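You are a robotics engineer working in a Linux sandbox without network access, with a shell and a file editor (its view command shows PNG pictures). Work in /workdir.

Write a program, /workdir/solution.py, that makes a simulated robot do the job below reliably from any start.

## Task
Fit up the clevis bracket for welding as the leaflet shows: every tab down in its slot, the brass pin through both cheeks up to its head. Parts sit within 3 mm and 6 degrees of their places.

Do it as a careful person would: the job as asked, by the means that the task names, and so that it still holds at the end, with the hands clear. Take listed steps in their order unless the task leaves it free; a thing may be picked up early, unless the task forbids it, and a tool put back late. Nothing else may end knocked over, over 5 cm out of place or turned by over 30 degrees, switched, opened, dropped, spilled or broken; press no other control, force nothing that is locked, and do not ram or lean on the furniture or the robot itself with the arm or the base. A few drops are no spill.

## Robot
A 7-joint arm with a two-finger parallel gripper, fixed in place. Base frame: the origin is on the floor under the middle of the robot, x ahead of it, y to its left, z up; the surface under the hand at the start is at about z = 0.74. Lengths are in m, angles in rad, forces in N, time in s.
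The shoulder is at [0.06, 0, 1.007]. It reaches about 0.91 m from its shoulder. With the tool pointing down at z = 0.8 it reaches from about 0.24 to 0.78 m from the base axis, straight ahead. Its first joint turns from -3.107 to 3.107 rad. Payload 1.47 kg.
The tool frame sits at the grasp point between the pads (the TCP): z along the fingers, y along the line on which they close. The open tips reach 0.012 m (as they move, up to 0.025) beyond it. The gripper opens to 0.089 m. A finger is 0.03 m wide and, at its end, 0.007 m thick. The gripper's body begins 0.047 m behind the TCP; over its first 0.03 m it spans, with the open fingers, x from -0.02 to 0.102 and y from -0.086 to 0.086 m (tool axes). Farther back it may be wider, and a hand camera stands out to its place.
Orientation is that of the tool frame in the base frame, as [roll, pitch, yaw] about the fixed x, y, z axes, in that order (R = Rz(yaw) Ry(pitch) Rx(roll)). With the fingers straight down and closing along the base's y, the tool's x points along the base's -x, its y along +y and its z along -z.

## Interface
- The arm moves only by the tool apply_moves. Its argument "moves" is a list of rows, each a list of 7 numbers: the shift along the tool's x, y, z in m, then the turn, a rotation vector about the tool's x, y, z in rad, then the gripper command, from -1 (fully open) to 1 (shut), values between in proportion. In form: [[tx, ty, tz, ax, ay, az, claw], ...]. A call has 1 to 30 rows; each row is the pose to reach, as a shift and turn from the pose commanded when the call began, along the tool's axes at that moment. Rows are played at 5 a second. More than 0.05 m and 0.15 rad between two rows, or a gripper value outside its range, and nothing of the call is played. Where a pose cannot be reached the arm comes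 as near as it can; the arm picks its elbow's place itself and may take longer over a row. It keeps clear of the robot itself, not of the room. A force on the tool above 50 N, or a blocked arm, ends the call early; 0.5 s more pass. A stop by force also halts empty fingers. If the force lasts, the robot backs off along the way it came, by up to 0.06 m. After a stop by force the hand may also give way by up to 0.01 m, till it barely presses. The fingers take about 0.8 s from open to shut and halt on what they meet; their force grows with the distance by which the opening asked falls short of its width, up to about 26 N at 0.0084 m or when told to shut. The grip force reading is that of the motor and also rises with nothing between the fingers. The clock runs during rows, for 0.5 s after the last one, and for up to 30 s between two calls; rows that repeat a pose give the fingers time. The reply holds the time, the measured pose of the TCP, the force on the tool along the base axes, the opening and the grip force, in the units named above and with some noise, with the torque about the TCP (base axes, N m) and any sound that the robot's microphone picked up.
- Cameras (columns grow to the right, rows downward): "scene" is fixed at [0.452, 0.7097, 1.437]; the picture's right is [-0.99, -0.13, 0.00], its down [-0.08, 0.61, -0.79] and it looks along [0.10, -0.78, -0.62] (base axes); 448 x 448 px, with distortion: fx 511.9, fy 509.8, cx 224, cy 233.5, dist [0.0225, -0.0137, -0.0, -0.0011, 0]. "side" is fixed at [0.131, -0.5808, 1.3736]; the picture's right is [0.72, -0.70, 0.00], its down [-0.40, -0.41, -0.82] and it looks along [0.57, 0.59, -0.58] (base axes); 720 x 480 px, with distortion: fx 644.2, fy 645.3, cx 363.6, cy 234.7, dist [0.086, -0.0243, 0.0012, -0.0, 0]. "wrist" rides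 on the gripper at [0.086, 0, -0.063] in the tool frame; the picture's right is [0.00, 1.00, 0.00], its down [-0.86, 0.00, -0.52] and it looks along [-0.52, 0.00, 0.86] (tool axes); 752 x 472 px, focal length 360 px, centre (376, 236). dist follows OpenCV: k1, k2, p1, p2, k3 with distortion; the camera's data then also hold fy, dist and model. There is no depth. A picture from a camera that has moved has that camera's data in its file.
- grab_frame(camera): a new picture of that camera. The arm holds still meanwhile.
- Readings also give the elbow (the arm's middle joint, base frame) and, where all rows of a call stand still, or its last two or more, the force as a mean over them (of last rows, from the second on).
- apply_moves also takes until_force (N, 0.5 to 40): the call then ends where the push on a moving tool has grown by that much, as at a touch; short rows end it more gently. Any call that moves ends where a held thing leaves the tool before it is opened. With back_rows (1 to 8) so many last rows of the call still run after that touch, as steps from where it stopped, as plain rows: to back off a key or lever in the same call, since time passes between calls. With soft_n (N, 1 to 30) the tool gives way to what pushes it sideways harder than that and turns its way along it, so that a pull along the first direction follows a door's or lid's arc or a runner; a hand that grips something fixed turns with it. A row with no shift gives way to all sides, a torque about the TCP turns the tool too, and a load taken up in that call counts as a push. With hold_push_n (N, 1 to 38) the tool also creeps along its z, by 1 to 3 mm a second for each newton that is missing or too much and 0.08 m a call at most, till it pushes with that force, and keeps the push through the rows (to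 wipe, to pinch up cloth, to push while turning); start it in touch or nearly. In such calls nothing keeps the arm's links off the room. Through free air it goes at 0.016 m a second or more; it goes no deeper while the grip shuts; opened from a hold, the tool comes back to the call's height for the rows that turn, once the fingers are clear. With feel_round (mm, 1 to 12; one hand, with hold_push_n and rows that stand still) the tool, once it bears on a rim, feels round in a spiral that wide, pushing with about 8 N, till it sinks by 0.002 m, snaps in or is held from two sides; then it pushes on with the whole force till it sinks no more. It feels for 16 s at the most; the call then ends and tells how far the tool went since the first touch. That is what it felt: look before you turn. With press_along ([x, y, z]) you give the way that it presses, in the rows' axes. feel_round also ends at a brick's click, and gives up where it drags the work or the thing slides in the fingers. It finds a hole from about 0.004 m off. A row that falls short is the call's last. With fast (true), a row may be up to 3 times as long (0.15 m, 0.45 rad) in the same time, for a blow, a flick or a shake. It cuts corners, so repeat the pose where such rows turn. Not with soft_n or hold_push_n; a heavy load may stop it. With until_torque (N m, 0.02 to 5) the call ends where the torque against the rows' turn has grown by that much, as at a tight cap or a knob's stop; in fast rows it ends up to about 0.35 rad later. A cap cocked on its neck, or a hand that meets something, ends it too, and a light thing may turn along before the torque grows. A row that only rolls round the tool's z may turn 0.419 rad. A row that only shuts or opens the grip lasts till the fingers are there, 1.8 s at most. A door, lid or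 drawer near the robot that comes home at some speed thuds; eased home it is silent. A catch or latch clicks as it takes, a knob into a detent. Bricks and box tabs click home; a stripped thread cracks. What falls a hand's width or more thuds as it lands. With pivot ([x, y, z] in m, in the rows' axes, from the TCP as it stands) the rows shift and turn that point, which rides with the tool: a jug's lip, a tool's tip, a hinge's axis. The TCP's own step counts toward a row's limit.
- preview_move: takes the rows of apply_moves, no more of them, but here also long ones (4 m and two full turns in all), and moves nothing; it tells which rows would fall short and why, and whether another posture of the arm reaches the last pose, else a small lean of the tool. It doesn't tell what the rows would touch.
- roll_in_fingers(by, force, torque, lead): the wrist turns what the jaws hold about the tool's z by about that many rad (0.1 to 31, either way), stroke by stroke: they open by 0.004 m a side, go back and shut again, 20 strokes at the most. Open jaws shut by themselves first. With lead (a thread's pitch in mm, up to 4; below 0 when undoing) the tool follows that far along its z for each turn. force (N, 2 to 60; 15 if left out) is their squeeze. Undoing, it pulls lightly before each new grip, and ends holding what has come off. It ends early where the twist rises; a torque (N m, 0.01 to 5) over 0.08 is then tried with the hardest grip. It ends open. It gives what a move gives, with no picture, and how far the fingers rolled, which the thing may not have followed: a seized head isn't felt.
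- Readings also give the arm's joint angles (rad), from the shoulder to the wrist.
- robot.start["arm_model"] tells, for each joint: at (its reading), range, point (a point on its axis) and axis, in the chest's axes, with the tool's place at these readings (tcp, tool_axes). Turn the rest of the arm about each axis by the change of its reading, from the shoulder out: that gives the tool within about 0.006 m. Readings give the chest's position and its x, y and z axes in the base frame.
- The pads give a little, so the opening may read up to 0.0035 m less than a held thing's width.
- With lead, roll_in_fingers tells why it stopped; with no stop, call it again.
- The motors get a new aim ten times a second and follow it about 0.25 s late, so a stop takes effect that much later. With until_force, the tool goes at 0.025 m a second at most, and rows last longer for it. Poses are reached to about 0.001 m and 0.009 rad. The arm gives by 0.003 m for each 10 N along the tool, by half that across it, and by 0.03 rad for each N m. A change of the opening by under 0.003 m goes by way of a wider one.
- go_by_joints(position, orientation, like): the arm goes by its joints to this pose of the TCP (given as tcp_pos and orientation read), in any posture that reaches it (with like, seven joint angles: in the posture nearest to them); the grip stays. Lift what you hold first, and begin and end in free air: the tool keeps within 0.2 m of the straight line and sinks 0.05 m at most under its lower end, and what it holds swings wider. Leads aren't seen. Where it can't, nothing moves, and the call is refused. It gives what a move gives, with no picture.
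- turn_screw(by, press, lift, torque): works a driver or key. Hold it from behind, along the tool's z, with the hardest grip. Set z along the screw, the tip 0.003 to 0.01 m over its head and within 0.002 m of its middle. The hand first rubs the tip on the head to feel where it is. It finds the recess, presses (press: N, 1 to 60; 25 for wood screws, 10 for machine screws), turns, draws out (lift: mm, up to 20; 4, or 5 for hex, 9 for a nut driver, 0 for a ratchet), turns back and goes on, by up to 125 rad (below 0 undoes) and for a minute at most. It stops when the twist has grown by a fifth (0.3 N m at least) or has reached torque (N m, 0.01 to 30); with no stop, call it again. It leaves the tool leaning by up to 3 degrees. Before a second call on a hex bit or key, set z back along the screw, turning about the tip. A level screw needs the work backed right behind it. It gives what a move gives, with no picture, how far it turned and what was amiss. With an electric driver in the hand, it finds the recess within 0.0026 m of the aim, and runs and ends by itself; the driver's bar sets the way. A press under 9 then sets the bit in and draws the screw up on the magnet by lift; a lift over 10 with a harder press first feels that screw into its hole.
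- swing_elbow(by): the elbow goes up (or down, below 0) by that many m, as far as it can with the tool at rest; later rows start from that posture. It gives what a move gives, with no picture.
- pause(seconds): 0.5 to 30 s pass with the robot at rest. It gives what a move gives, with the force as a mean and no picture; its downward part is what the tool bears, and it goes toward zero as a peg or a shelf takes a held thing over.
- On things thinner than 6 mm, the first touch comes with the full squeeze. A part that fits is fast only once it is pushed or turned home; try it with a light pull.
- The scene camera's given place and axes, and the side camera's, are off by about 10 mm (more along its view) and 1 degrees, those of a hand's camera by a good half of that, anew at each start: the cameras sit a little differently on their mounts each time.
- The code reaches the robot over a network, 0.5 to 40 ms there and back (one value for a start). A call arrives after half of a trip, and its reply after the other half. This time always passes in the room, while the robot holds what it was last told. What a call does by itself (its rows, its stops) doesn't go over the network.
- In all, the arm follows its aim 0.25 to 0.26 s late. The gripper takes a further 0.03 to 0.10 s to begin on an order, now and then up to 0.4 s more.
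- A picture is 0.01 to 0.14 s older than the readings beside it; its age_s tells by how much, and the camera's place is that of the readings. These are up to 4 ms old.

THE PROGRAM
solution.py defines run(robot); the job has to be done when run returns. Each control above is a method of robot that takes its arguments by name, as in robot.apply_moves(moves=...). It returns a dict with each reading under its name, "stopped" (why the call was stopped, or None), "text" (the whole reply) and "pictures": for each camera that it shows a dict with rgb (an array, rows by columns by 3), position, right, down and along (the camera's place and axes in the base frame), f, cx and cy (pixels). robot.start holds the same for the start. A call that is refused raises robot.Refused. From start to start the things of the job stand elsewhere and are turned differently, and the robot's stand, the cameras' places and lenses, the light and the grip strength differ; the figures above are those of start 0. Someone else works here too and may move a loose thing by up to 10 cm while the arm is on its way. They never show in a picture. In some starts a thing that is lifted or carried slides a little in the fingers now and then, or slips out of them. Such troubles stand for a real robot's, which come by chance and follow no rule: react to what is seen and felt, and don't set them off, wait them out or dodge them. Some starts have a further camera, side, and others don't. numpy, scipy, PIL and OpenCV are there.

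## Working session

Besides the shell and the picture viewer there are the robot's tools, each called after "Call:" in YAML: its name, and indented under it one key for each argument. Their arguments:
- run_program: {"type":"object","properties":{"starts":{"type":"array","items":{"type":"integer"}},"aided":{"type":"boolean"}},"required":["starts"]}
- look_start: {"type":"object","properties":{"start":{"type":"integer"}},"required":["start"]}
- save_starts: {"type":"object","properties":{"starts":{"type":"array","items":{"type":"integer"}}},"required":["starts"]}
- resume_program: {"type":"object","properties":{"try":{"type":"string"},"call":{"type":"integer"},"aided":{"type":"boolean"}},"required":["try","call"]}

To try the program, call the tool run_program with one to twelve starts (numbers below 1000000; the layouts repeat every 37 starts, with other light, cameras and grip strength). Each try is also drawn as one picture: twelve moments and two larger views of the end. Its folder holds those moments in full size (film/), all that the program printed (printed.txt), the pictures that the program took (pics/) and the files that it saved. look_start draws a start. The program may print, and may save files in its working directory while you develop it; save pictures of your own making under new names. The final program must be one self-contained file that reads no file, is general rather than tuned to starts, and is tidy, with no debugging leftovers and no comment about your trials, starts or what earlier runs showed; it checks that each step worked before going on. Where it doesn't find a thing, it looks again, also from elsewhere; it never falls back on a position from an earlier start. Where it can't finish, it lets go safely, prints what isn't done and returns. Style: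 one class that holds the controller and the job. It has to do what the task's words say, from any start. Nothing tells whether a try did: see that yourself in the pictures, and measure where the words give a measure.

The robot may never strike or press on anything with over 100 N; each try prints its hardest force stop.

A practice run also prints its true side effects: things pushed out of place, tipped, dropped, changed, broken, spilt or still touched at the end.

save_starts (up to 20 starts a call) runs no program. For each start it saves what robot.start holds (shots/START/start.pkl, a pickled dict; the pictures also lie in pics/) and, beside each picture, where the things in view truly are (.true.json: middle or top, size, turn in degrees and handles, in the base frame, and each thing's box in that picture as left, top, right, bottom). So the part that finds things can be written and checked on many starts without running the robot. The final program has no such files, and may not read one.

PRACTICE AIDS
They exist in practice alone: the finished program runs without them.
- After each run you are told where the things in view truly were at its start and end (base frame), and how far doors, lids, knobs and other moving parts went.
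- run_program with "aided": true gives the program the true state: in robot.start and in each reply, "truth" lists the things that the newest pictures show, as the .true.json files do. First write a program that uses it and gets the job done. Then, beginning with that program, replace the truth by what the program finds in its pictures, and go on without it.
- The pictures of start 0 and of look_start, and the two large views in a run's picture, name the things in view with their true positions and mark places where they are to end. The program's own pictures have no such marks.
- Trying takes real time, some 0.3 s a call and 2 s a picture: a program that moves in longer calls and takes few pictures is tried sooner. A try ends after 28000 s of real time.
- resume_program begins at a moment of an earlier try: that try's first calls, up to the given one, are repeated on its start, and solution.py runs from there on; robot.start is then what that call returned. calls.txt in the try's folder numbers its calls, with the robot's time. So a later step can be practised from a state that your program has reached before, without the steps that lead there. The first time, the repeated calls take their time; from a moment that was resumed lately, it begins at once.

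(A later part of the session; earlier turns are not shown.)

Call:
look_start:
  start: 5

```text
time: 0.0
tcp_pos: [0.4593, -0.0593, 1.0358]
orientation: [-3.142, 0.0, 3.141]
force: [-1.1, -0.1, 0.7]
torque: [-0.03, 0.0, -0.02]
width: 0.0888
gripper_force: 0.1
joint angles: [-1.642, -0.812, 1.07, 2.056, 0.689, 1.559, 2.388]
elbow: [0.1203, 0.191, 1.228]
chest position: [-0.0, -0.0001, 1.007]
chest axes: [[1.0, -0.0002, 0.0], [0.0002, 1.0, 0.0], [0.0, 0.0, 1.0]]
pictures: runs/003_start5/pics/000_scene.png, runs/003_start5/pics/000_wrist.png, runs/003_start5/pics/000_side.png
```

View /workdir/runs/003_start5/pics/000_side.png

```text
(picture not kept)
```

View /workdir/v/wrist0.png

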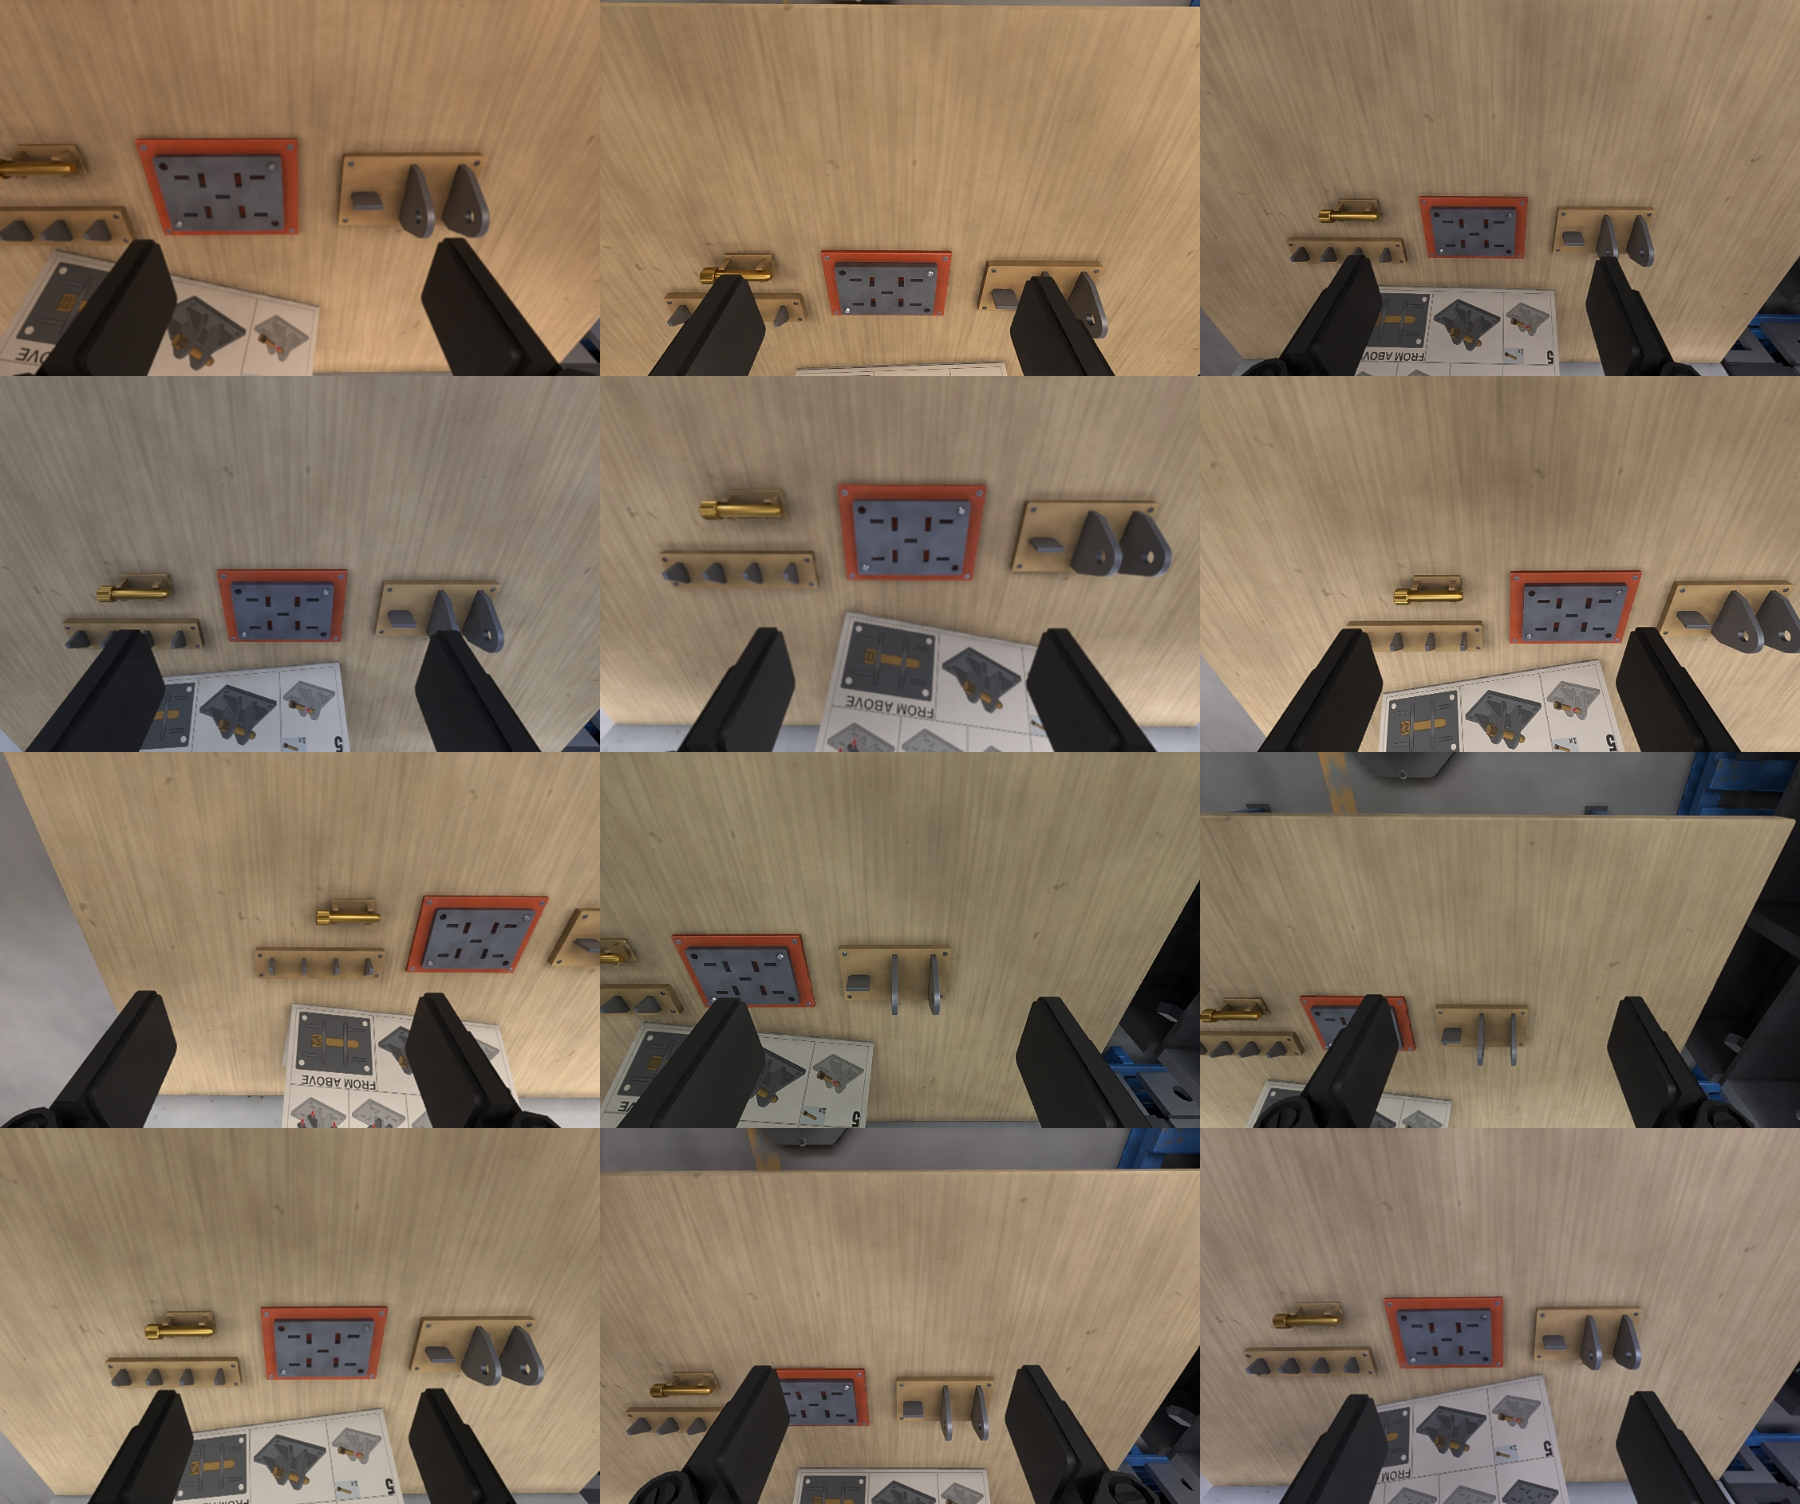

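```bash
cd /workdir; cat > solution.py <<'E'
import numpy as np, pickle, time
from scipy.spatial.transform import Rotation as Rot
def Rdown(yaw=0,tilt=0,roll=0):
    return Rot.from_euler('z',yaw).as_matrix()@np.diag([-1.,1,-1])@Rot.from_euler('yx',[tilt,roll]).as_matrix()
class C:
    def __init__(s,robot):
        s.r=robot; s.last=robot.start; s.p=np.array(s.last['tcp_pos']); s.R=Rot.from_euler('xyz',s.last['orientation']).as_matrix(); s.claw=-1; s.log=[]
    def move(s,p,R,**k):
        d=s.R.T@(np.array(p)-s.p); w=Rot.from_matrix(s.R.T@R).as_rotvec()
        n=int(max(1,np.ceil(np.linalg.norm(d)/0.03),np.ceil(np.linalg.norm(w)/0.12)))
        rows=[list(d*i/n)+list(w*i/n)+[s.claw] for i in range(1,n+1)]
        s.last=s.r.apply_moves(moves=rows,**k); s.p=np.array(p,float); s.R=R
        print('move',np.round(p,4),s.last['tcp_pos'],s.last['orientation'],s.last['stopped'],s.last['joint angles'],list(s.last['pictures']))
    def snap(s,name):
        o=s.r.grab_frame(camera='wrist'); s.log.append((name,o)); print(name,o['tcp_pos'],o['orientation'],o['time'])
        return o
    def view(s,name,tgt,dist,yaw,tilt=0,roll=0):
        R=Rdown(yaw,tilt,roll)
        cam=np.array(tgt)-R@np.array([-0.516,0,0.857])*dist
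        p=cam-R@np.array([0.086,0,-0.063])
        s.move(p,R); s.r.pause(seconds=0.5); s.snap(name)
def run(robot):
    c=C(robot)
    print([m for m in dir(robot) if not m.startswith('_')])
    B=np.array([0.575,0,0.758])
    c.view('base',B,0.25,0); print(c.last['text']); print(c.log[-1][1]['text']); print(c.log[-1][1].get('truth'))
    c.view('base',B,0.16,0)
    c.view('base',B,0.16,0,0.4)
    c.view('base',B,0.18,0,-0.3)
    c.view('base',B,0.20,0.7)
    c.view('base',B,0.20,1.5)
    c.view('cheek',B+[0,0.235,0.03],0.20,1.5)
    c.view('cheek',B+[0,0.235,0.03],0.20,0.7)
    c.view('cheek',B+[0,0.235,0.03],0.20,0)
    c.view('web',B+[0,0.179,0.01],0.19,0)
    c.view('cheek',B+[0,0.26,0.03],0.20,-0.7)
    c.view('cheek',B+[0,0.293,0.03],0.19,-1.5)
    c.view('base',B,0.22,-1.5)
    c.view('base',B,0.20,-0.7)
    c.view('gus',B+[0.054,-0.169,0.01],0.16,-1.3)
    c.view('gus',B+[0.054,-0.223,0.01],0.16,-0.7)
    c.view('gus',B+[0.054,-0.223,0.01],0.16,0)
    c.view('pin',B+[-0.045,-0.212,0.01],0.15,0)
    c.view('pin',B+[-0.045,-0.212,0.01],0.15,0,0.45)
    c.view('pin',B+[-0.045,-0.212,0.01],0.16,0.8)
    c.view('gus',B+[0.054,-0.3,0.01],0.16,1.3)
    c.view('leaf',B+[0.25,0.05,0.1],0.3,0,-0.4)
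    c.view('leaf',B+[0.25,-0.05,0.1],0.25,0,-0.5)
    pickle.dump(c.log,open('log.pkl','wb'))
E
```

```text
(no output)
```

Call:
run_program:
  starts: [0]
  aided: true

```text
start 0: the program crashed; ended at 3 s after 3 calls; force stops 0; side effects: none; picture: runs/004_start0/film.png
truly, at the start (base frame, m): cheek plate middle [0.575, 0.293, 0.785], turned -90.0 degrees; cheek plate middle [0.575, 0.235, 0.785], turned -90.0 degrees; web plate middle [0.575, 0.179, 0.763], turned -90.0 degrees; gusset middle [0.629, -0.169, 0.765], turned 0.0 degrees; gusset middle [0.629, -0.223, 0.765], turned 0.0 degrees; gusset middle [0.629, -0.277, 0.765], turned 0.0 degrees; gusset middle [0.629, -0.331, 0.765], turned 0.0 degrees; alignment pin middle [0.53, -0.212, 0.766], turned -91.0 degrees; slotted base plate middle [0.575, 0.0, 0.753], turned -90.0 degrees
truly, at the end (base frame, m): cheek plate middle [0.575, 0.293, 0.785], turned -90.0 degrees; cheek plate middle [0.575, 0.235, 0.785], turned -90.0 degrees; web plate middle [0.575, 0.179, 0.763], turned -90.0 degrees; gusset middle [0.629, -0.169, 0.765], turned 0.0 degrees; gusset middle [0.629, -0.223, 0.765], turned 0.0 degrees; gusset middle [0.629, -0.277, 0.765], turned 0.0 degrees; gusset middle [0.629, -0.331, 0.765], turned 0.0 degrees; alignment pin middle [0.53, -0.212, 0.766], turned -91.0 degrees; slotted base plate middle [0.575, 0.0, 0.753], turned -90.0 degrees; leaflet middle [0.835, -0.098, 0.873], turned -109.0 degrees
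['Refused', 'start']
move [0.532  0.     0.9093] [0.5316, 0.0006, 0.9117] [-3.141, -0.002, -3.14] None [1.785, -0.756, -1.543, 2.066, -0.812, 1.237, -2.555] []
Traceback (most recent call last):
  File "solution.py", line 26, in run
    c.view('base',B,0.25,0); print(c.last['text']); print(c.log[-1][1]['text']); print(c.log[-1][1].get('truth'))
    ~~~~~~^^^^^^^^^^^^^^^^^
  File "solution.py", line 21, in view
    s.move(p,R); s.r.pause(seconds=0.5); s.snap(name)
                                         ~~~~~~^^^^^^
  File "solution.py", line 15, in snap
    o=s.r.grab_frame(camera='wrist'); s.log.append((name,o)); print(name,o['tcp_pos'],o['orientation'],o['time'])
                                                                         ~^^^^^^^^^^^
KeyError: 'tcp_pos'
```

```bash
cd /workdir; python3 - <<'E'
s=open('solution.py').read()
s=s.replace("s.log.append((name,o)); print(name,o['tcp_pos'],o['orientation'],o['time'])","s.log.append((name,o,s.last)); print(name,s.last['tcp_pos'],s.last['orientation'],s.last['time'])")
s=s.replace("s.r.pause(seconds=0.5); s.snap","s.last=s.r.pause(seconds=0.5); s.snap")
s=s.replace("print(c.log[-1][1].get('truth'))","print(list(c.log[-1][1]))")
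open('solution.py','w').write(s)
E
```

```text
(no output)
```

Call:
run_program:
  starts: [0]
  aided: true

```text
start 0: the program ran to its end; ended at 64 s after 69 calls; force stops 0; side effects: none; picture: runs/005_start0/film.png
truly, at the start (base frame, m): cheek plate middle [0.575, 0.293, 0.785], turned -90.0 degrees; cheek plate middle [0.575, 0.235, 0.785], turned -90.0 degrees; web plate middle [0.575, 0.179, 0.763], turned -90.0 degrees; gusset middle [0.629, -0.169, 0.765], turned 0.0 degrees; gusset middle [0.629, -0.223, 0.765], turned 0.0 degrees; gusset middle [0.629, -0.277, 0.765], turned 0.0 degrees; gusset middle [0.629, -0.331, 0.765], turned 0.0 degrees; alignment pin middle [0.53, -0.212, 0.766], turned -91.0 degrees; slotted base plate middle [0.575, 0.0, 0.753], turned -90.0 degrees
truly, at the end (base frame, m): cheek plate middle [0.575, 0.293, 0.785], turned -90.0 degrees; cheek plate middle [0.575, 0.235, 0.785], turned -90.0 degrees; web plate middle [0.575, 0.179, 0.763], turned -90.0 degrees; gusset middle [0.629, -0.169, 0.765], turned 0.0 degrees; gusset middle [0.629, -0.223, 0.765], turned 0.0 degrees; gusset middle [0.629, -0.277, 0.765], turned 0.0 degrees; gusset middle [0.629, -0.331, 0.765], turned 0.0 degrees; alignment pin middle [0.53, -0.212, 0.766], turned -91.0 degrees; slotted base plate middle [0.575, 0.0, 0.753], turned -90.0 degrees; leaflet middle [0.835, -0.098, 0.873], turned -109.0 degrees
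 [0.6761, 0.1212, 0.8828] [3.138, -0.002, 1.658] None [2.58, -1.506, -1.312, 1.34, -1.567, 1.833, -0.871] []
cheek [0.6758, 0.1212, 0.8826] [3.136, -0.002, 1.661] 29.1
move [0.5741 0.305  0.8878] [0.7075, 0.1351, 0.874] [3.138, 0.002, 0.859] None [2.717, -1.489, -1.349, 1.129, -1.595, 1.806, -0.148] []
cheek [0.7073, 0.1353, 0.8738] [3.138, 0.0, 0.862] 32.1
move [0.5731 0.0275 0.8835] [0.5114, -0.061, 0.8703] [3.138, -0.002, 0.864] None [1.785, -1.686, -1.222, 2.119, -1.491, 1.925, -0.106] []
base [0.512, -0.061, 0.8704] [3.138, 0.0, 0.862] 35.8
move [0.5618 0.0111 0.8664] [0.4922, -0.065, 0.8525] [3.14, 0.001, 1.664] None [1.703, -1.689, -1.269, 2.203, -1.491, 1.883, -0.904] []
base [0.4924, -0.0648, 0.8525] [3.14, 0.001, 1.662] 38.8
move [ 0.6299 -0.1723  0.8421] [0.4113, -0.2442, 0.8292] [3.14, -0.002, 1.061] None [1.201, -1.712, -1.326, 2.255, -1.527, 1.848, -0.759] []
gus [0.4112, -0.2437, 0.8292] [3.138, 0.002, 1.061] 41.8
move [ 0.6316 -0.2252  0.8421] [0.3755, -0.2812, 0.8282] [3.138, 0.003, 1.658] None [1.056, -1.679, -1.342, 2.278, -1.508, 1.812, -1.471] []
gus [0.3755, -0.2811, 0.8282] [3.14, 0.003, 1.658] 44.5
move [ 0.6324 -0.223   0.8421] [0.3778, -0.2803, 0.8282] [3.14, 0.002, 2.365] None [1.066, -1.689, -1.339, 2.269, -1.513, 1.822, -2.176] []
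gus [0.3777, -0.2804, 0.8282] [3.14, 0.002, 2.361] 47.3
move [ 0.5386 -0.212   0.8336] [0.3193, -0.2054, 0.8194] [3.14, 0.004, 2.359] None [0.843, -1.667, -1.356, 2.595, -1.44, 1.761, -2.061] []
pin [0.3194, -0.2052, 0.8194] [3.14, 0.002, 2.361] 49.8
move [ 0.5663 -0.212   0.8233] [0.3391, -0.2259, 0.8096] [3.138, -0.45, 2.363] None [1.18, -1.588, -1.452, 2.094, -1.147, 1.941, -2.135] []
pin [0.3389, -0.226, 0.8096] [3.138, -0.449, 2.363] 52.2
move [ 0.5324 -0.2095  0.8421] [0.3162, -0.2002, 0.8284] [3.142, 0.0, -3.122] None [0.852, -1.688, -1.319, 2.602, -1.415, 1.799, -2.845] []
pin [0.3163, -0.2, 0.8285] [3.142, 0.0, -3.122] 55.4
move [ 0.6299 -0.2967  0.8421] [0.3182, -0.2362, 0.8279] [3.14, 0.004, -2.986] None [0.897, -1.876, -1.283, 2.517, -1.52, 1.981, -3.058] []
gus [0.3182, -0.236, 0.828] [-3.142, 0.0, -2.986] 57.4
move [0.686 0.05  1.01 ] [0.6568, -0.144, 0.9966] [-3.14, 0.4, 2.0] None [2.077, -1.201, -1.342, 1.557, -1.604, 1.831, -1.518] []
leaf [0.6566, -0.1431, 0.9968] [3.141, 0.401, 2.004] 61.7
move [ 0.7148 -0.05    0.9701] [0.5785, -0.212, 0.9562] [3.136, 0.499, 2.002] None [1.686, -1.278, -1.299, 1.981, -1.691, 1.749, -1.491] []
leaf [0.5785, -0.212, 0.9562] [3.14, 0.497, 2.002] 64.1
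```

```bash
cd /workdir; cat runs/005_start0/printed.txt | head -60 | cut -c1-400; ls runs/005_start0; head -20 runs/005_start0/calls.txt | cut -c1-200
```

```text
['Refused', 'start']
move [0.532  0.     0.9093] [0.5313, 0.0007, 0.9118] [3.141, -0.002, 3.141] None [1.785, -0.756, -1.541, 2.068, -0.812, 1.237, -2.555] []
base [0.5311, 0.0002, 0.9118] [3.141, 0.0, 3.14] 2.8
time: 2.8
tcp_pos: [0.5311, 0.0002, 0.9118]
orientation: [3.141, 0.0, 3.14]
force: [0.6, -0.5, 0.0]
mean force: [-0.11, -0.04, 0.11]
torque: [-0.02, 0.01, 0.05]
width: 0.089
gripper_force: 0.1
joint angles: [1.782, -0.754, -1.539, 2.07, -0.812, 1.234, -2.552]
elbow: [0.1536, -0.1836, 1.2225]
chest position: [0.0, 0.0001, 1.007]
chest axes: [[1.0, 0.0, 0.0], [0.0, 1.0, 0.0], [0.0, 0.0, 1.0]]
taken
['stopped', 'text', 'taken', 'truth', 'pictures']
move [0.5784 0.     0.8321] [0.5786, 0.001, 0.8328] [3.141, -0.002, 3.14] None [2.053, -0.873, -1.836, 1.95, -0.953, 1.134, -2.52] []
base [0.5781, 0.0006, 0.833] [3.141, 0.0, 3.14] 5.2
move [0.607  0.     0.8249] [0.6068, -0.0009, 0.8239] [-3.138, -0.403, 3.136] None [2.498, -1.087, -2.035, 1.293, -0.787, 1.679, -2.7] []
base [0.6067, -0.0006, 0.8247] [-3.138, -0.401, 3.138] 7.8
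move [0.5415 0.     0.8432] [0.5405, 0.0002, 0.8436] [-3.142, 0.3, -3.138] None [1.691, -0.724, -1.674, 2.349, -1.203, 0.735, -2.321] []
base [0.5412, -0.0002, 0.8435] [3.14, 0.298, -3.138] 10.7
move [ 0.5618 -0.0111  0.8664] [0.5612, -0.0115, 0.8668] [3.135, 0.005, -2.436] None [1.941, -1.424, -1.389, 1.951, -1.358, 1.677, -3.07] []
base [0.5613, -0.0111, 0.867] [-3.141, 0.0, -2.444] 13.7
move [ 0.5738 -0.0172  0.8664] [0.5613, -0.0111, 0.8668] [3.14, 0.002, -2.417] None [1.997, -1.628, -1.265, 1.948, -1.51, 1.874, -3.061] []
base [0.5616, -0.0113, 0.8667] [3.141, 0.0, -2.417] 15.5
move [0.5738 0.2178 0.8964] [0.6468, 0.0757, 0.8828] [-3.142, -0.002, -2.417] None [2.405, -1.55, -1.272, 1.532, -1.56, 1.871, -3.065] []
cheek [0.6466, 0.0754, 0.8826] [-3.142, 0.0, -2.417] 18.2
move [0.5618 0.2239 0.8964] [0.6425, 0.0869, 0.8826] [-3.14, 0.002, 3.06] None [2.412, -1.536, -1.288, 1.548, -1.545, 1.855, -2.234] []
cheek [0.6423, 0.0868, 0.8825] [-3.14, 0.002, 3.063] 21.2
move [0.5578 0.235  0.8964] [0.6473, 0.098, 0.8831] [-3.14, 0.002, 2.358] None [2.45, -1.536, -1.286, 1.513, -1.553, 1.859, -1.529] []
cheek [0.6473, 0.0978, 0.8831] [-3.14, 0.002, 2.36] 24.0
move [0.563  0.179  0.8678] [0.6113, 0.0541, 0.8552] [-3.141, 0.002, 2.361] None [2.244, -1.597, -1.312, 1.74, -1.555, 1.831, -1.52] []
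web [0.6117, 0.0535, 0.8553] [-3.14, 0.002, 2.36] 26.3
move [0.5618 0.2711 0.8964] [0.6761, 0.1212, 0.8828] [3.138, -0.002, 1.658] None [2.58, -1.506, -1.312, 1.34, -1.567, 1.833, -0.871] []
cheek [0.6758, 0.1212, 0.8826] [3.136, -0.002, 1.661] 29.1
move [0.5741 0.305  0.8878] [0.7075, 0.1351, 0.874] [3.138, 0.002, 0.859] None [2.717, -1.489, -1.349, 1.129, -1.595, 1.806, -0.148] []
cheek [0.7073, 0.1353, 0.8738] [3.138, 0.0, 0.862] 32.1
move [0.5731 0.0275 0.8835] [0.5114, -0.061, 0.8703] [3.138, -0.002, 0.864] None [1.785, -1.686, -1.222, 2.119, -1.491, 1.925, -0.106] []
base [0.512, -0.061, 0.8704] [3.138, 0.0, 0.862] 35.8
move [0.5618 0.0111 0.8664] [0.4922, -0.065, 0.8525] [3.14, 0.001, 1.664] None [1.703, -1.689, -1.269, 2.203, -1.491, 1.883, -0.904] []
base [0.4924, -0.0648, 0.8525] [3.14, 0.001, 1.662] 38.8
move [ 0.6299 -0.1723  0.8421] [0.4113, -0.2442, 0.8292] [3.14, -0.002, 1.061] None [1.201, -1.712, -1.326, 2.255, -1.527, 1.848, -0.759] []
gus [0.4112, -0.2437, 0.8292] [3.138, 0.002, 1.061] 41.8
move [ 0.6316 -0.2252  0.8421] [0.3755, -0.2812, 0.8282] [3.138, 0.003, 1.658] None [1.056, -1.679, -1.342, 2.278, -1.508, 1.812, -1.471] []
gus [0.3755, -0.2811, 0.8282] [3.14, 0.003, 1.658] 44.5
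move [ 0.6324 -0.223   0.8421] [0.3778, -0.2803, 0.8282] [3.14, 0.002, 2.365] None [1.066, -1.689, -1.339, 2.269, -1.513, 1.822, -2.176] []
gus [0.3777, -0.2804, 0.8282] [3.14, 0.002, 2.361] 47.3
move [ 0.5386 -0.212   0.8336] [0.3193, -0.2054, 0.8194] [3.14, 0.004, 2.359] None [0.843, -1.667, -1.356, 2.595, -1.44, 1.761, -2.061] []
pin [0.3194, -0.2052, 0.8194] [3.14, 0.002, 2.361] 49.8
move [ 0.5663 -0.212   0.8233] [0.3391, -0.2259, 0.8096] [3.138, -0.45, 2.363] None [1.18, -1.588, -1.452, 2.094, -1.147, 1.941, -2.135] []
pin [0.3389, -0.226, 0.8096] [3.138, -0.449, 2.363] 52.2
move [ 0.5324 -0.2095  0.8421] [0.3162, -0.2002, 0.8284] [3.142, 0.0, -3.122] None [0.852, -1.688, -1.319, 2.602, -1.415, 1.799, -2.845] []
pin [0.3163, -0.2, 0.8285] [3.142, 0.0, -3.122] 55.4
move [ 0.6299 -0.2967  0.8421] [0.3182, -0.2362, 0.8279] [3.14, 0.004, -2.986] None [0.897, -1.876, -1.283, 2.517, -1.52, 1.981, -3.058] []
gus [0.3182, -0.236, 0.828] [-3.142, 0.0, -2.986] 57.4
move [0.686 0.05  1.01 ] [0.6568, -0.144, 0.9966] [-3.14, 0.4, 2.0] None [2.077, -1.201, -1.342, 1.557, -1.604, 1.831, -1.518] []
leaf [0.6566, -0.1431, 0.9968] [3.141, 0.401, 2.004] 61.7
move [ 0.7148 -0.05    0.9701] [0.5785, -0.212, 0.9562] [3.136, 0.499, 2.002] None [1.686, -1.278, -1.299, 1.981, -1.691, 1.749, -1.491] []
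calls.txt
film
film.png
log.pkl
pics
printed.txt
solution.py
1 1.8 s apply_moves
2 2.8 s pause
3 2.9 s grab_frame
4 4.2 s apply_moves
5 5.2 s pause
6 5.3 s grab_frame
7 6.8 s apply_moves
8 7.8 s pause
9 7.9 s grab_frame
10 9.6 s apply_moves
11 10.7 s pause
12 10.7 s grab_frame
13 12.7 s apply_moves
14 13.7 s pause
15 13.7 s grab_frame
16 14.5 s apply_moves
17 15.5 s pause
18 15.6 s grab_frame
19 17.1 s apply_moves
20 18.2 s pause
```

```bash
cd /workdir; ls runs/005_start0/pics | head -8; python3 -c "
import pickle,cv2,numpy as np
L=pickle.load(open('runs/005_start0/log.pkl','rb'))
print(L[1][1]['taken'], {k:v for k,v in L[1][1]['pictures']['wrist'].items() if k!='rgb'})
print(L[1][1]['truth'])
ims=[L[i][1]['pictures']['wrist']['rgb'][...,::-1] for i in (1,2,7,15)]
cv2.imwrite('v/a.png',np.vstack([np.hstack(ims[:2]),np.hstack(ims[2:])]))
"
```

```text
000_scene.json
000_scene.png
000_side.json
000_side.png
000_wrist.json
000_wrist.png
003_wrist.json
003_wrist.png
 {'position': array([0.4918, 0.0013, 0.8954]), 'right': array([4.0e-04, 1.0e+00, 1.3e-03]), 'down': array([ 0.8566, -0.001 ,  0.5161]), 'along': array([ 5.161e-01,  8.000e-04, -8.566e-01]), 'f': 360.5, 'cx': 376.0, 'cy': 236.0, 'age_s': 0.107}
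[{'name': 'cheek plate', 'centre': [0.575, 0.293, 0.785], 'size': [0.008, 0.084, 0.083], 'yaw': -90.0, 'tilt': 0, 'foot_top_z': [0.743, 0.826]}, {'name': 'cheek plate', 'centre': [0.575, 0.235, 0.785], 'size': [0.008, 0.084, 0.083], 'yaw': -90.0, 'tilt': 0, 'foot_top_z': [0.743, 0.826]}, {'name': 'web plate', 'centre': [0.575, 0.179, 0.763], 'size': [0.035, 0.006, 0.041], 'yaw': -90.0, 'tilt': 0, 'foot_top_z': [0.743, 0.784]}, {'name': 'gusset', 'centre': [0.629, -0.169, 0.765], 'size': [0.036, 0.006, 0.043], 'yaw': 0.0, 'tilt': 0, 'foot_top_z': [0.743, 0.786]}, {'name': 'gusset', 'centre': [0.629, -0.223, 0.765], 'size': [0.036, 0.006, 0.043], 'yaw': 0.0, 'tilt': 0, 'foot_top_z': [0.743, 0.786]}, {'name': 'gusset', 'centre': [0.629, -0.277, 0.765], 'size': [0.036, 0.006, 0.043], 'yaw': 0.0, 'tilt': 0, 'foot_top_z': [0.743, 0.786]}, {'name': 'gusset', 'centre': [0.629, -0.331, 0.765], 'size': [0.036, 0.006, 0.043], 'yaw': 0.0, 'tilt': 0, 'foot_top_z': [0.743, 0.786]}, {'name': 'alignment pin', 'centre': [0.53, -0.212, 0.766], 'size': [0.024, 0.024, 0.096], 'yaw': -91.0, 'tilt': 90, 'foot_top_z': [0.754, 0.778]}, {'name': 'slotted base plate', 'centre': [0.575, 0.0, 0.753], 'size': [0.15, 0.11, 0.01], 'yaw': -90.0, 'tilt': 0, 'foot_top_z': [0.748, 0.758]}, {'name': 'leaflet', 'centre': [0.835, -0.098, 0.873], 'size': [0.42, 0.193, 0.265], 'yaw': -109.0, 'tilt': 0, 'foot_top_z': [0.74, 1.005]}]
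```

View /workdir/v/a.png

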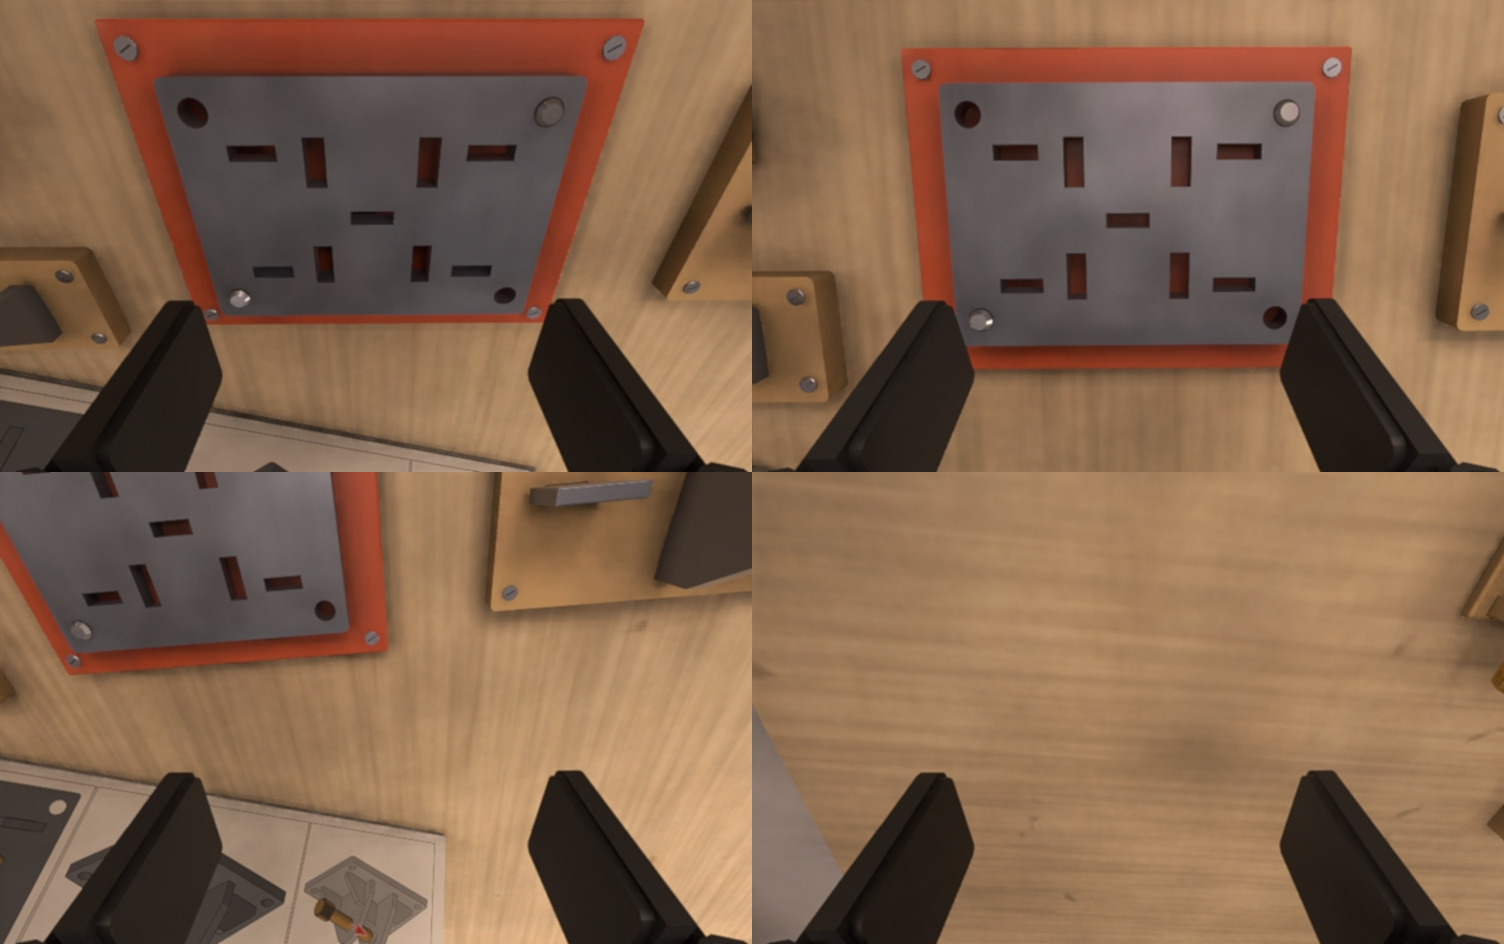

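```bash
cd /workdir; cat > kin.py <<'E'
import numpy as np, pickle
from scipy.spatial.transform import Rotation as Rot
from scipy.optimize import least_squares
class Kin:
    def __init__(s,start):
        m=start['arm_model']; s.q0=np.array(m['at']); s.lim=np.array(m['range']); s.P=np.array(m['point']); s.A=np.array(m['axis']); s.A/=np.linalg.norm(s.A,axis=1)[:,None]
        s.t=np.array(m['tcp']); s.R=np.array(m['tool_axes']).T; s.c=np.array(start['chest position'])
    def fk(s,q):
        R=np.eye(3); t=np.zeros(3)
        for i in range(7):
            Ri=Rot.from_rotvec(s.A[i]*(q[i]-s.q0[i])).as_matrix()
            t=t+R@(s.P[i]-Ri@s.P[i]); R=R@Ri
        return R@s.t+t+s.c, R@s.R
    def ik(s,p,R,q,w=0.002):
        q=np.clip(q,s.lim[:,0]+0.051,s.lim[:,1]-0.051)
        def f(x):
            a,b=s.fk(x); return np.r_[a-p,0.3*Rot.from_matrix(b@R.T).as_rotvec(),w*(x-q)]
        r=least_squares(f,q,bounds=(s.lim[:,0]+0.05,s.lim[:,1]-0.05))
        return r.x,np.linalg.norm(r.fun[:6])
def Rdown(yaw=0,tilt=0,roll=0):
    return Rot.from_euler('z',yaw).as_matrix()@np.diag([-1.,1,-1])@Rot.from_euler('yx',[tilt,roll]).as_matrix()
if __name__=='__main__':
    st=pickle.load(open('shots/0/start.pkl','rb')); K=Kin(st)
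    L=pickle.load(open('runs/005_start0/log.pkl','rb'))
    for n,o,r in L[::2]:
        p,R=K.fk(r['joint angles']); Rm=Rot.from_euler('xyz',r['orientation']).as_matrix()
        print(n,((p-r['tcp_pos'])*1000).round(1),Rot.from_matrix(R@Rm.T).as_rotvec().round(4))
    for s in range(0,37,2):
        d=pickle.load(open(f'shots/{s}/start.pkl','rb')); print(s,d['joint angles'],d['elbow'])
    for p in ([.729,-.331,.79],[.729,-.281,.79],[.675,.393,.83],[.625,.443,.83],[.679,-.331,.79],[.729,-.277,.79]):
        for tilt in (0,-0.05,-0.1,-0.15):
            out=[]
            for q in ([1.6,-1.2,-1.3,1.3,-1.2,1.6,-2.3],[-1.6,-1.2,1.3,1.3,1.2,1.6,2.3]):
                x,e=K.ik(np.array(p),Rdown(0,tilt),np.array(q),0.0005); out.append(f'{e*1000:.1f} {x.round(2)}')
            print(p,tilt,*out)
E
python3 kin.py
```

```text
base [0.2 0.8 0.6] [-0.0011 -0.0012  0.0012]
base [-0.7  0.2 -0.4] [-0.0007  0.0029 -0.0011]
base [-0.3  0.8 -0.4] [0.0009 0.0013 0.0013]
cheek [0.1 0.1 0.2] [ 0.0008 -0.0006 -0.0016]
cheek [ 0.1 -0.1  0.4] [ 0.001   0.0001 -0.0002]
cheek [-0.1  0.3  0.2] [0.0014 0.0009 0.001 ]
base [ 0.2 -0.  -0.2] [-0.0008  0.0005  0.0001]
gus [0.3 0.4 0.2] [-0.0007 -0.0001  0.0004]
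gus [-0.1 -0.5 -0.3] [ 0.0004  0.0005 -0.0011]
pin [0.2 0.4 0.2] [-0.0008 -0.0009  0.0004]
gus [-0.   0.3 -0.4] [-0.0015 -0.0002 -0.0011]
leaf [-0.1  0.2 -0.5] [ 0.0008  0.0009 -0.0007]
0 [1.648, -0.721, -1.103, 2.142, -0.639, 1.415, -2.356] [0.1196, -0.1733, 1.2448]
2 [1.257, -0.705, -0.649, 2.129, -0.403, 1.604, -2.424] [0.0402, -0.1594, 1.2548]
4 [1.497, -0.681, -1.14, 1.953, -0.611, 1.524, -2.649] [0.0946, -0.1722, 1.2467]
6 [-0.562, -0.103, 0.122, 1.794, 0.012, 1.45, 2.7] [0.0804, -0.0049, 1.3075]
8 [0.948, -0.3, 0.01, 2.065, 0.003, 1.377, -2.185] [0.0362, -0.028, 1.2995]
10 [0.874, -0.295, 0.017, 2.107, 0.005, 1.33, -2.251] [0.0368, -0.0271, 1.3029]
12 [1.321, -0.869, -1.04, 2.187, -0.721, 1.513, -2.601] [0.0547, -0.2109, 1.217]
14 [-0.625, -0.234, 0.201, 2.183, 0.051, 1.189, 2.695] [0.0525, 0.0199, 1.3038]
16 [0.691, 0.037, 0.042, 1.878, -0.002, 1.227, -2.409] [0.1066, 0.0436, 1.2986]
18 [1.677, -0.688, -1.065, 2.082, -0.593, 1.461, -2.337] [0.1237, -0.1592, 1.2477]
20 [1.044, -0.564, -0.408, 2.253, -0.216, 1.417, -2.416] [0.0206, -0.1122, 1.2789]
22 [1.117, -0.648, -0.613, 2.189, -0.354, 1.511, -2.513] [0.0242, -0.1419, 1.2679]
24 [1.669, -0.49, -1.033, 1.946, -0.419, 1.473, -2.405] [0.1129, -0.1089, 1.2791]
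26 [-0.974, -0.159, 0.508, 1.965, 0.079, 1.316, 2.649] [0.0816, 0.0133, 1.3036]
28 [1.463, -0.731, -1.065, 2.044, -0.625, 1.52, -2.573] [0.0864, -0.1792, 1.2432]
30 [1.063, -0.518, -0.005, 2.248, -0.003, 1.412, -2.082] [0.0148, -0.0875, 1.2901]
32 [-0.613, -0.213, -0.082, 1.969, -0.017, 1.384, 2.452] [0.0491, 0.0037, 1.3035]
34 [0.983, -0.117, 0.007, 1.969, 0.0, 1.29, -2.152] [0.0676, 0.0142, 1.3061]
36 [1.189, -0.293, -0.593, 2.046, -0.168, 1.344, -2.489] [0.069, -0.0507, 1.3022]
[0.729, -0.331, 0.79] 0 60.8 [ 2.15 -1.5  -1.62  1.02 -1.57  1.49 -3.  ] 50.2 [-3.   -1.53  1.57  1.03  1.56  1.49  2.25]
[0.729, -0.331, 0.79] -0.05 55.0 [ 2.12 -1.51 -1.62  1.05 -1.57  1.44 -3.  ] 43.1 [-3.   -1.54  1.57  1.05  1.6   1.47  2.23]
[0.729, -0.331, 0.79] -0.1 49.6 [ 2.09 -1.51 -1.63  1.08 -1.57  1.4  -3.  ] 36.2 [-3.   -1.54  1.57  1.06  1.64  1.45  2.21]
[0.729, -0.331, 0.79] -0.15 44.5 [ 2.06 -1.51 -1.63  1.12 -1.57  1.35 -3.  ] 29.5 [-3.   -1.55  1.56  1.08  1.69  1.44  2.2 ]
[0.729, -0.281, 0.79] 0 38.2 [ 2.21 -1.52 -1.58  1.   -1.57  1.54 -3.  ] 26.1 [-3.   -1.53  1.57  0.95  1.54  1.54  2.33]
[0.729, -0.281, 0.79] -0.05 32.2 [ 2.18 -1.52 -1.59  1.04 -1.57  1.5  -3.  ] 18.4 [-3.   -1.53  1.57  0.96  1.58  1.52  2.32]
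[0.729, -0.281, 0.79] -0.1 26.7 [ 2.14 -1.53 -1.59  1.08 -1.57  1.45 -3.  ] 11.0 [-3.   -1.53  1.57  0.98  1.62  1.51  2.3 ]
[0.729, -0.281, 0.79] -0.15 21.5 [ 2.11 -1.53 -1.6   1.12 -1.57  1.4  -3.  ] 3.6 [-3.   -1.54  1.56  1.    1.66  1.49  2.28]
[0.675, 0.393, 0.83] 0 56.2 [ 3.   -1.45 -1.58  1.19 -1.48  1.49 -2.09] 72.5 [-1.95 -1.46  1.56  1.17  1.57  1.55  3.  ]
[0.675, 0.393, 0.83] -0.05 50.2 [ 3.   -1.45 -1.57  1.21 -1.52  1.48 -2.07] 67.8 [-1.93 -1.46  1.56  1.21  1.57  1.5   3.  ]
[0.675, 0.393, 0.83] -0.1 44.4 [ 3.   -1.46 -1.57  1.23 -1.57  1.47 -2.05] 63.4 [-1.9  -1.47  1.57  1.24  1.57  1.45  3.  ]
[0.675, 0.393, 0.83] -0.15 38.8 [ 3.   -1.46 -1.57  1.25 -1.62  1.46 -2.03] 59.3 [-1.87 -1.47  1.57  1.27  1.57  1.4   3.  ]
[0.625, 0.443, 0.83] 0 64.8 [ 3.   -1.44 -1.58  1.33 -1.47  1.46 -1.95] 84.8 [-1.8  -1.45  1.57  1.29  1.57  1.53  3.  ]
[0.625, 0.443, 0.83] -0.05 59.9 [ 3.   -1.45 -1.57  1.35 -1.52  1.46 -1.93] 80.9 [-1.77 -1.45  1.58  1.33  1.57  1.48  3.  ]
[0.625, 0.443, 0.83] -0.1 55.2 [ 3.   -1.45 -1.57  1.37 -1.57  1.45 -1.91] 77.4 [-1.74 -1.45  1.58  1.36  1.57  1.43  3.  ]
[0.625, 0.443, 0.83] -0.15 50.7 [ 3.   -1.45 -1.57  1.39 -1.62  1.45 -1.89] 74.0 [-1.71 -1.45  1.59  1.39  1.57  1.38  3.  ]
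[0.679, -0.331, 0.79] 0 41.2 [ 2.01 -1.51 -1.58  1.18 -1.57  1.54 -3.  ] 21.6 [-3.   -1.52  1.57  1.1   1.53  1.55  2.18]
[0.679, -0.331, 0.79] -0.05 36.5 [ 1.98 -1.52 -1.59  1.22 -1.57  1.49 -3.  ] 14.9 [-3.   -1.52  1.57  1.12  1.58  1.53  2.16]
[0.679, -0.331, 0.79] -0.1 32.3 [ 1.95 -1.52 -1.59  1.26 -1.57  1.44 -3.  ] 8.4 [-3.   -1.53  1.57  1.14  1.62  1.52  2.14]
[0.679, -0.331, 0.79] -0.15 28.3 [ 1.91 -1.52 -1.6   1.3  -1.57  1.39 -3.  ] 2.1 [-3.   -1.53  1.57  1.16  1.67  1.51  2.12]
[0.729, -0.277, 0.79] 0 36.4 [ 2.21 -1.52 -1.58  1.   -1.57  1.55 -3.  ] 24.3 [-3.   -1.52  1.57  0.94  1.54  1.55  2.34]
[0.729, -0.277, 0.79] -0.05 30.5 [ 2.18 -1.52 -1.58  1.04 -1.57  1.5  -3.  ] 16.6 [-3.   -1.53  1.57  0.96  1.58  1.53  2.32]
[0.729, -0.277, 0.79] -0.1 24.9 [ 2.15 -1.53 -1.59  1.08 -1.57  1.45 -3.  ] 9.1 [-3.   -1.53  1.57  0.97  1.62  1.51  2.31]
[0.729, -0.277, 0.79] -0.15 19.7 [ 2.11 -1.53 -1.59  1.12 -1.57  1.4  -3.  ] 1.7 [-3.   -1.54  1.56  0.99  1.66  1.49  2.29]
```

```bash
cd /workdir; cat > lib.py <<'E'
import numpy as np, pickle, time
from scipy.spatial.transform import Rotation as Rot
def Rdown(yaw=0,tilt=0,roll=0):
    return Rot.from_euler('z',yaw).as_matrix()@np.diag([-1.,1,-1])@Rot.from_euler('yx',[tilt,roll]).as_matrix()
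class C:
    def __init__(s,robot):
        s.r=robot; s.take(robot.start); s.claw=-1; s.log=[]
    def take(s,o):
        s.last=o; s.p=np.array(o['tcp_pos']); s.R=Rot.from_euler('xyz',o['orientation']).as_matrix(); s.q=np.array(o['joint angles']); return o
    def move(s,p,R,step=0.03,hold=0,**k):
        d=s.R.T@(np.array(p)-s.p); w=Rot.from_matrix(s.R.T@R).as_rotvec()
        n=int(max(1,np.ceil(np.linalg.norm(d)/step),np.ceil(np.linalg.norm(w)/0.12)))
        rows=[list(d*i/n)+list(w*i/n)+[s.claw] for i in range(1,n+1)]
        rows+=rows[-1:]*hold
        s.take(s.r.apply_moves(moves=rows,**k))
        print('move',np.round(p,4),'err',((s.p-p)*1000).round(1),(Rot.from_matrix(s.R@R.T).as_rotvec()*1000).round(0),s.last['stopped'],s.last['joint angles'],s.last['force'])
    def joints(s,p,R,like):
        s.take(s.r.go_by_joints(position=list(p),orientation=list(Rot.from_matrix(R).as_euler('xyz')),like=like)); print('joints',s.last['text'])
    def grip(s,claw,n=1):
        s.claw=claw; s.take(s.r.apply_moves(moves=[[0]*6+[claw]]*n)); print('grip',claw,s.last['width'],s.last['gripper_force'],s.last['force'],s.p)
    def snap(s,name,cams=('wrist',)):
        for cam in cams:
            o=s.r.grab_frame(camera=cam); s.log.append((name,o,s.last))
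        return o
    def view(s,name,tgt,dist,yaw,tilt=0,roll=0):
        R=Rdown(yaw,tilt,roll)
        cam=np.array(tgt)-R@np.array([-0.516,0,0.857])*dist
        p=cam-R@np.array([0.086,0,-0.063])
        s.move(p,R); s.take(s.r.pause(seconds=0.5)); s.snap(name)
E
cat lib.py > solution.py; cat >> solution.py <<'E'
def run(robot):
    c=C(robot)
    B=np.array([0.575,0,0.758])
    c.view('base',B,0.25,0)
    c.view('base',B,0.17,0,0.3)
    c.view('base',B,0.20,-0.7)
    c.view('base',B,0.18,-1.57)
    c.view('base',B,0.18,-1.57,0.4)
    c.view('base',B,0.25,-0.8)
    c.view('web',B+[0,0.179,0.01],0.2,0,-0.0)
    c.view('web',B+[0,0.179,0.01],0.2,0,-0.45)
    c.view('cheek',B+[0,0.24,0.03],0.20,0)
    c.view('cheek',B+[0,0.26,0.03],0.20,-0.7)
    c.view('cheek',B+[0,0.293,0.03],0.19,-1.57)
    c.view('cheek',B+[0,0.293,0.03],0.19,-1.57,-0.45)
    c.view('cheek',B+[0,0.235,0.03],0.22,-1.57,0.3)
    c.move([0.45,0,0.98],Rdown(-1.57))
    c.move([0.45,0,0.98],Rdown(-3.14))
    c.move([0.45,0,0.98],Rdown(1.57))
    c.view('cheek',B+[0,0.235,0.03],0.20,1.57,-0.4)
    c.view('cheek',B+[0,0.21,0.03],0.20,1.0,-0.2)
    c.view('base',B,0.2,1.57)
    c.view('base',B,0.2,0.8)
    c.view('gus',B+[0.054,-0.331,0.01],0.16,1.57)
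    c.view('gus',B+[0.054,-0.331,0.01],0.16,1.57,-0.45)
    c.view('gus',B+[0.054,-0.3,0.01],0.17,0.7)
    c.view('gus',B+[0.054,-0.25,0.01],0.17,0)
    c.view('pin',B+[-0.045,-0.212,0.01],0.16,0)
    c.view('pin',B+[-0.045,-0.212,0.01],0.16,0,0.45)
    c.view('pin',B+[-0.045,-0.212,0.01],0.18,0,-0.45)
    c.view('pin',B+[-0.045,-0.212,0.01],0.16,0.8)
    c.view('pin',B+[-0.045,-0.212,0.01],0.16,1.57)
    c.view('leaf',B+[0.25,-0.1,0.1],0.3,0,-0.4)
    c.view('leaf',B+[0.22,-0.1,0.08],0.25,-0.2,-0.5)
    pickle.dump(c.log,open('log.pkl','wb'))
E
```

```text
(no output)
```

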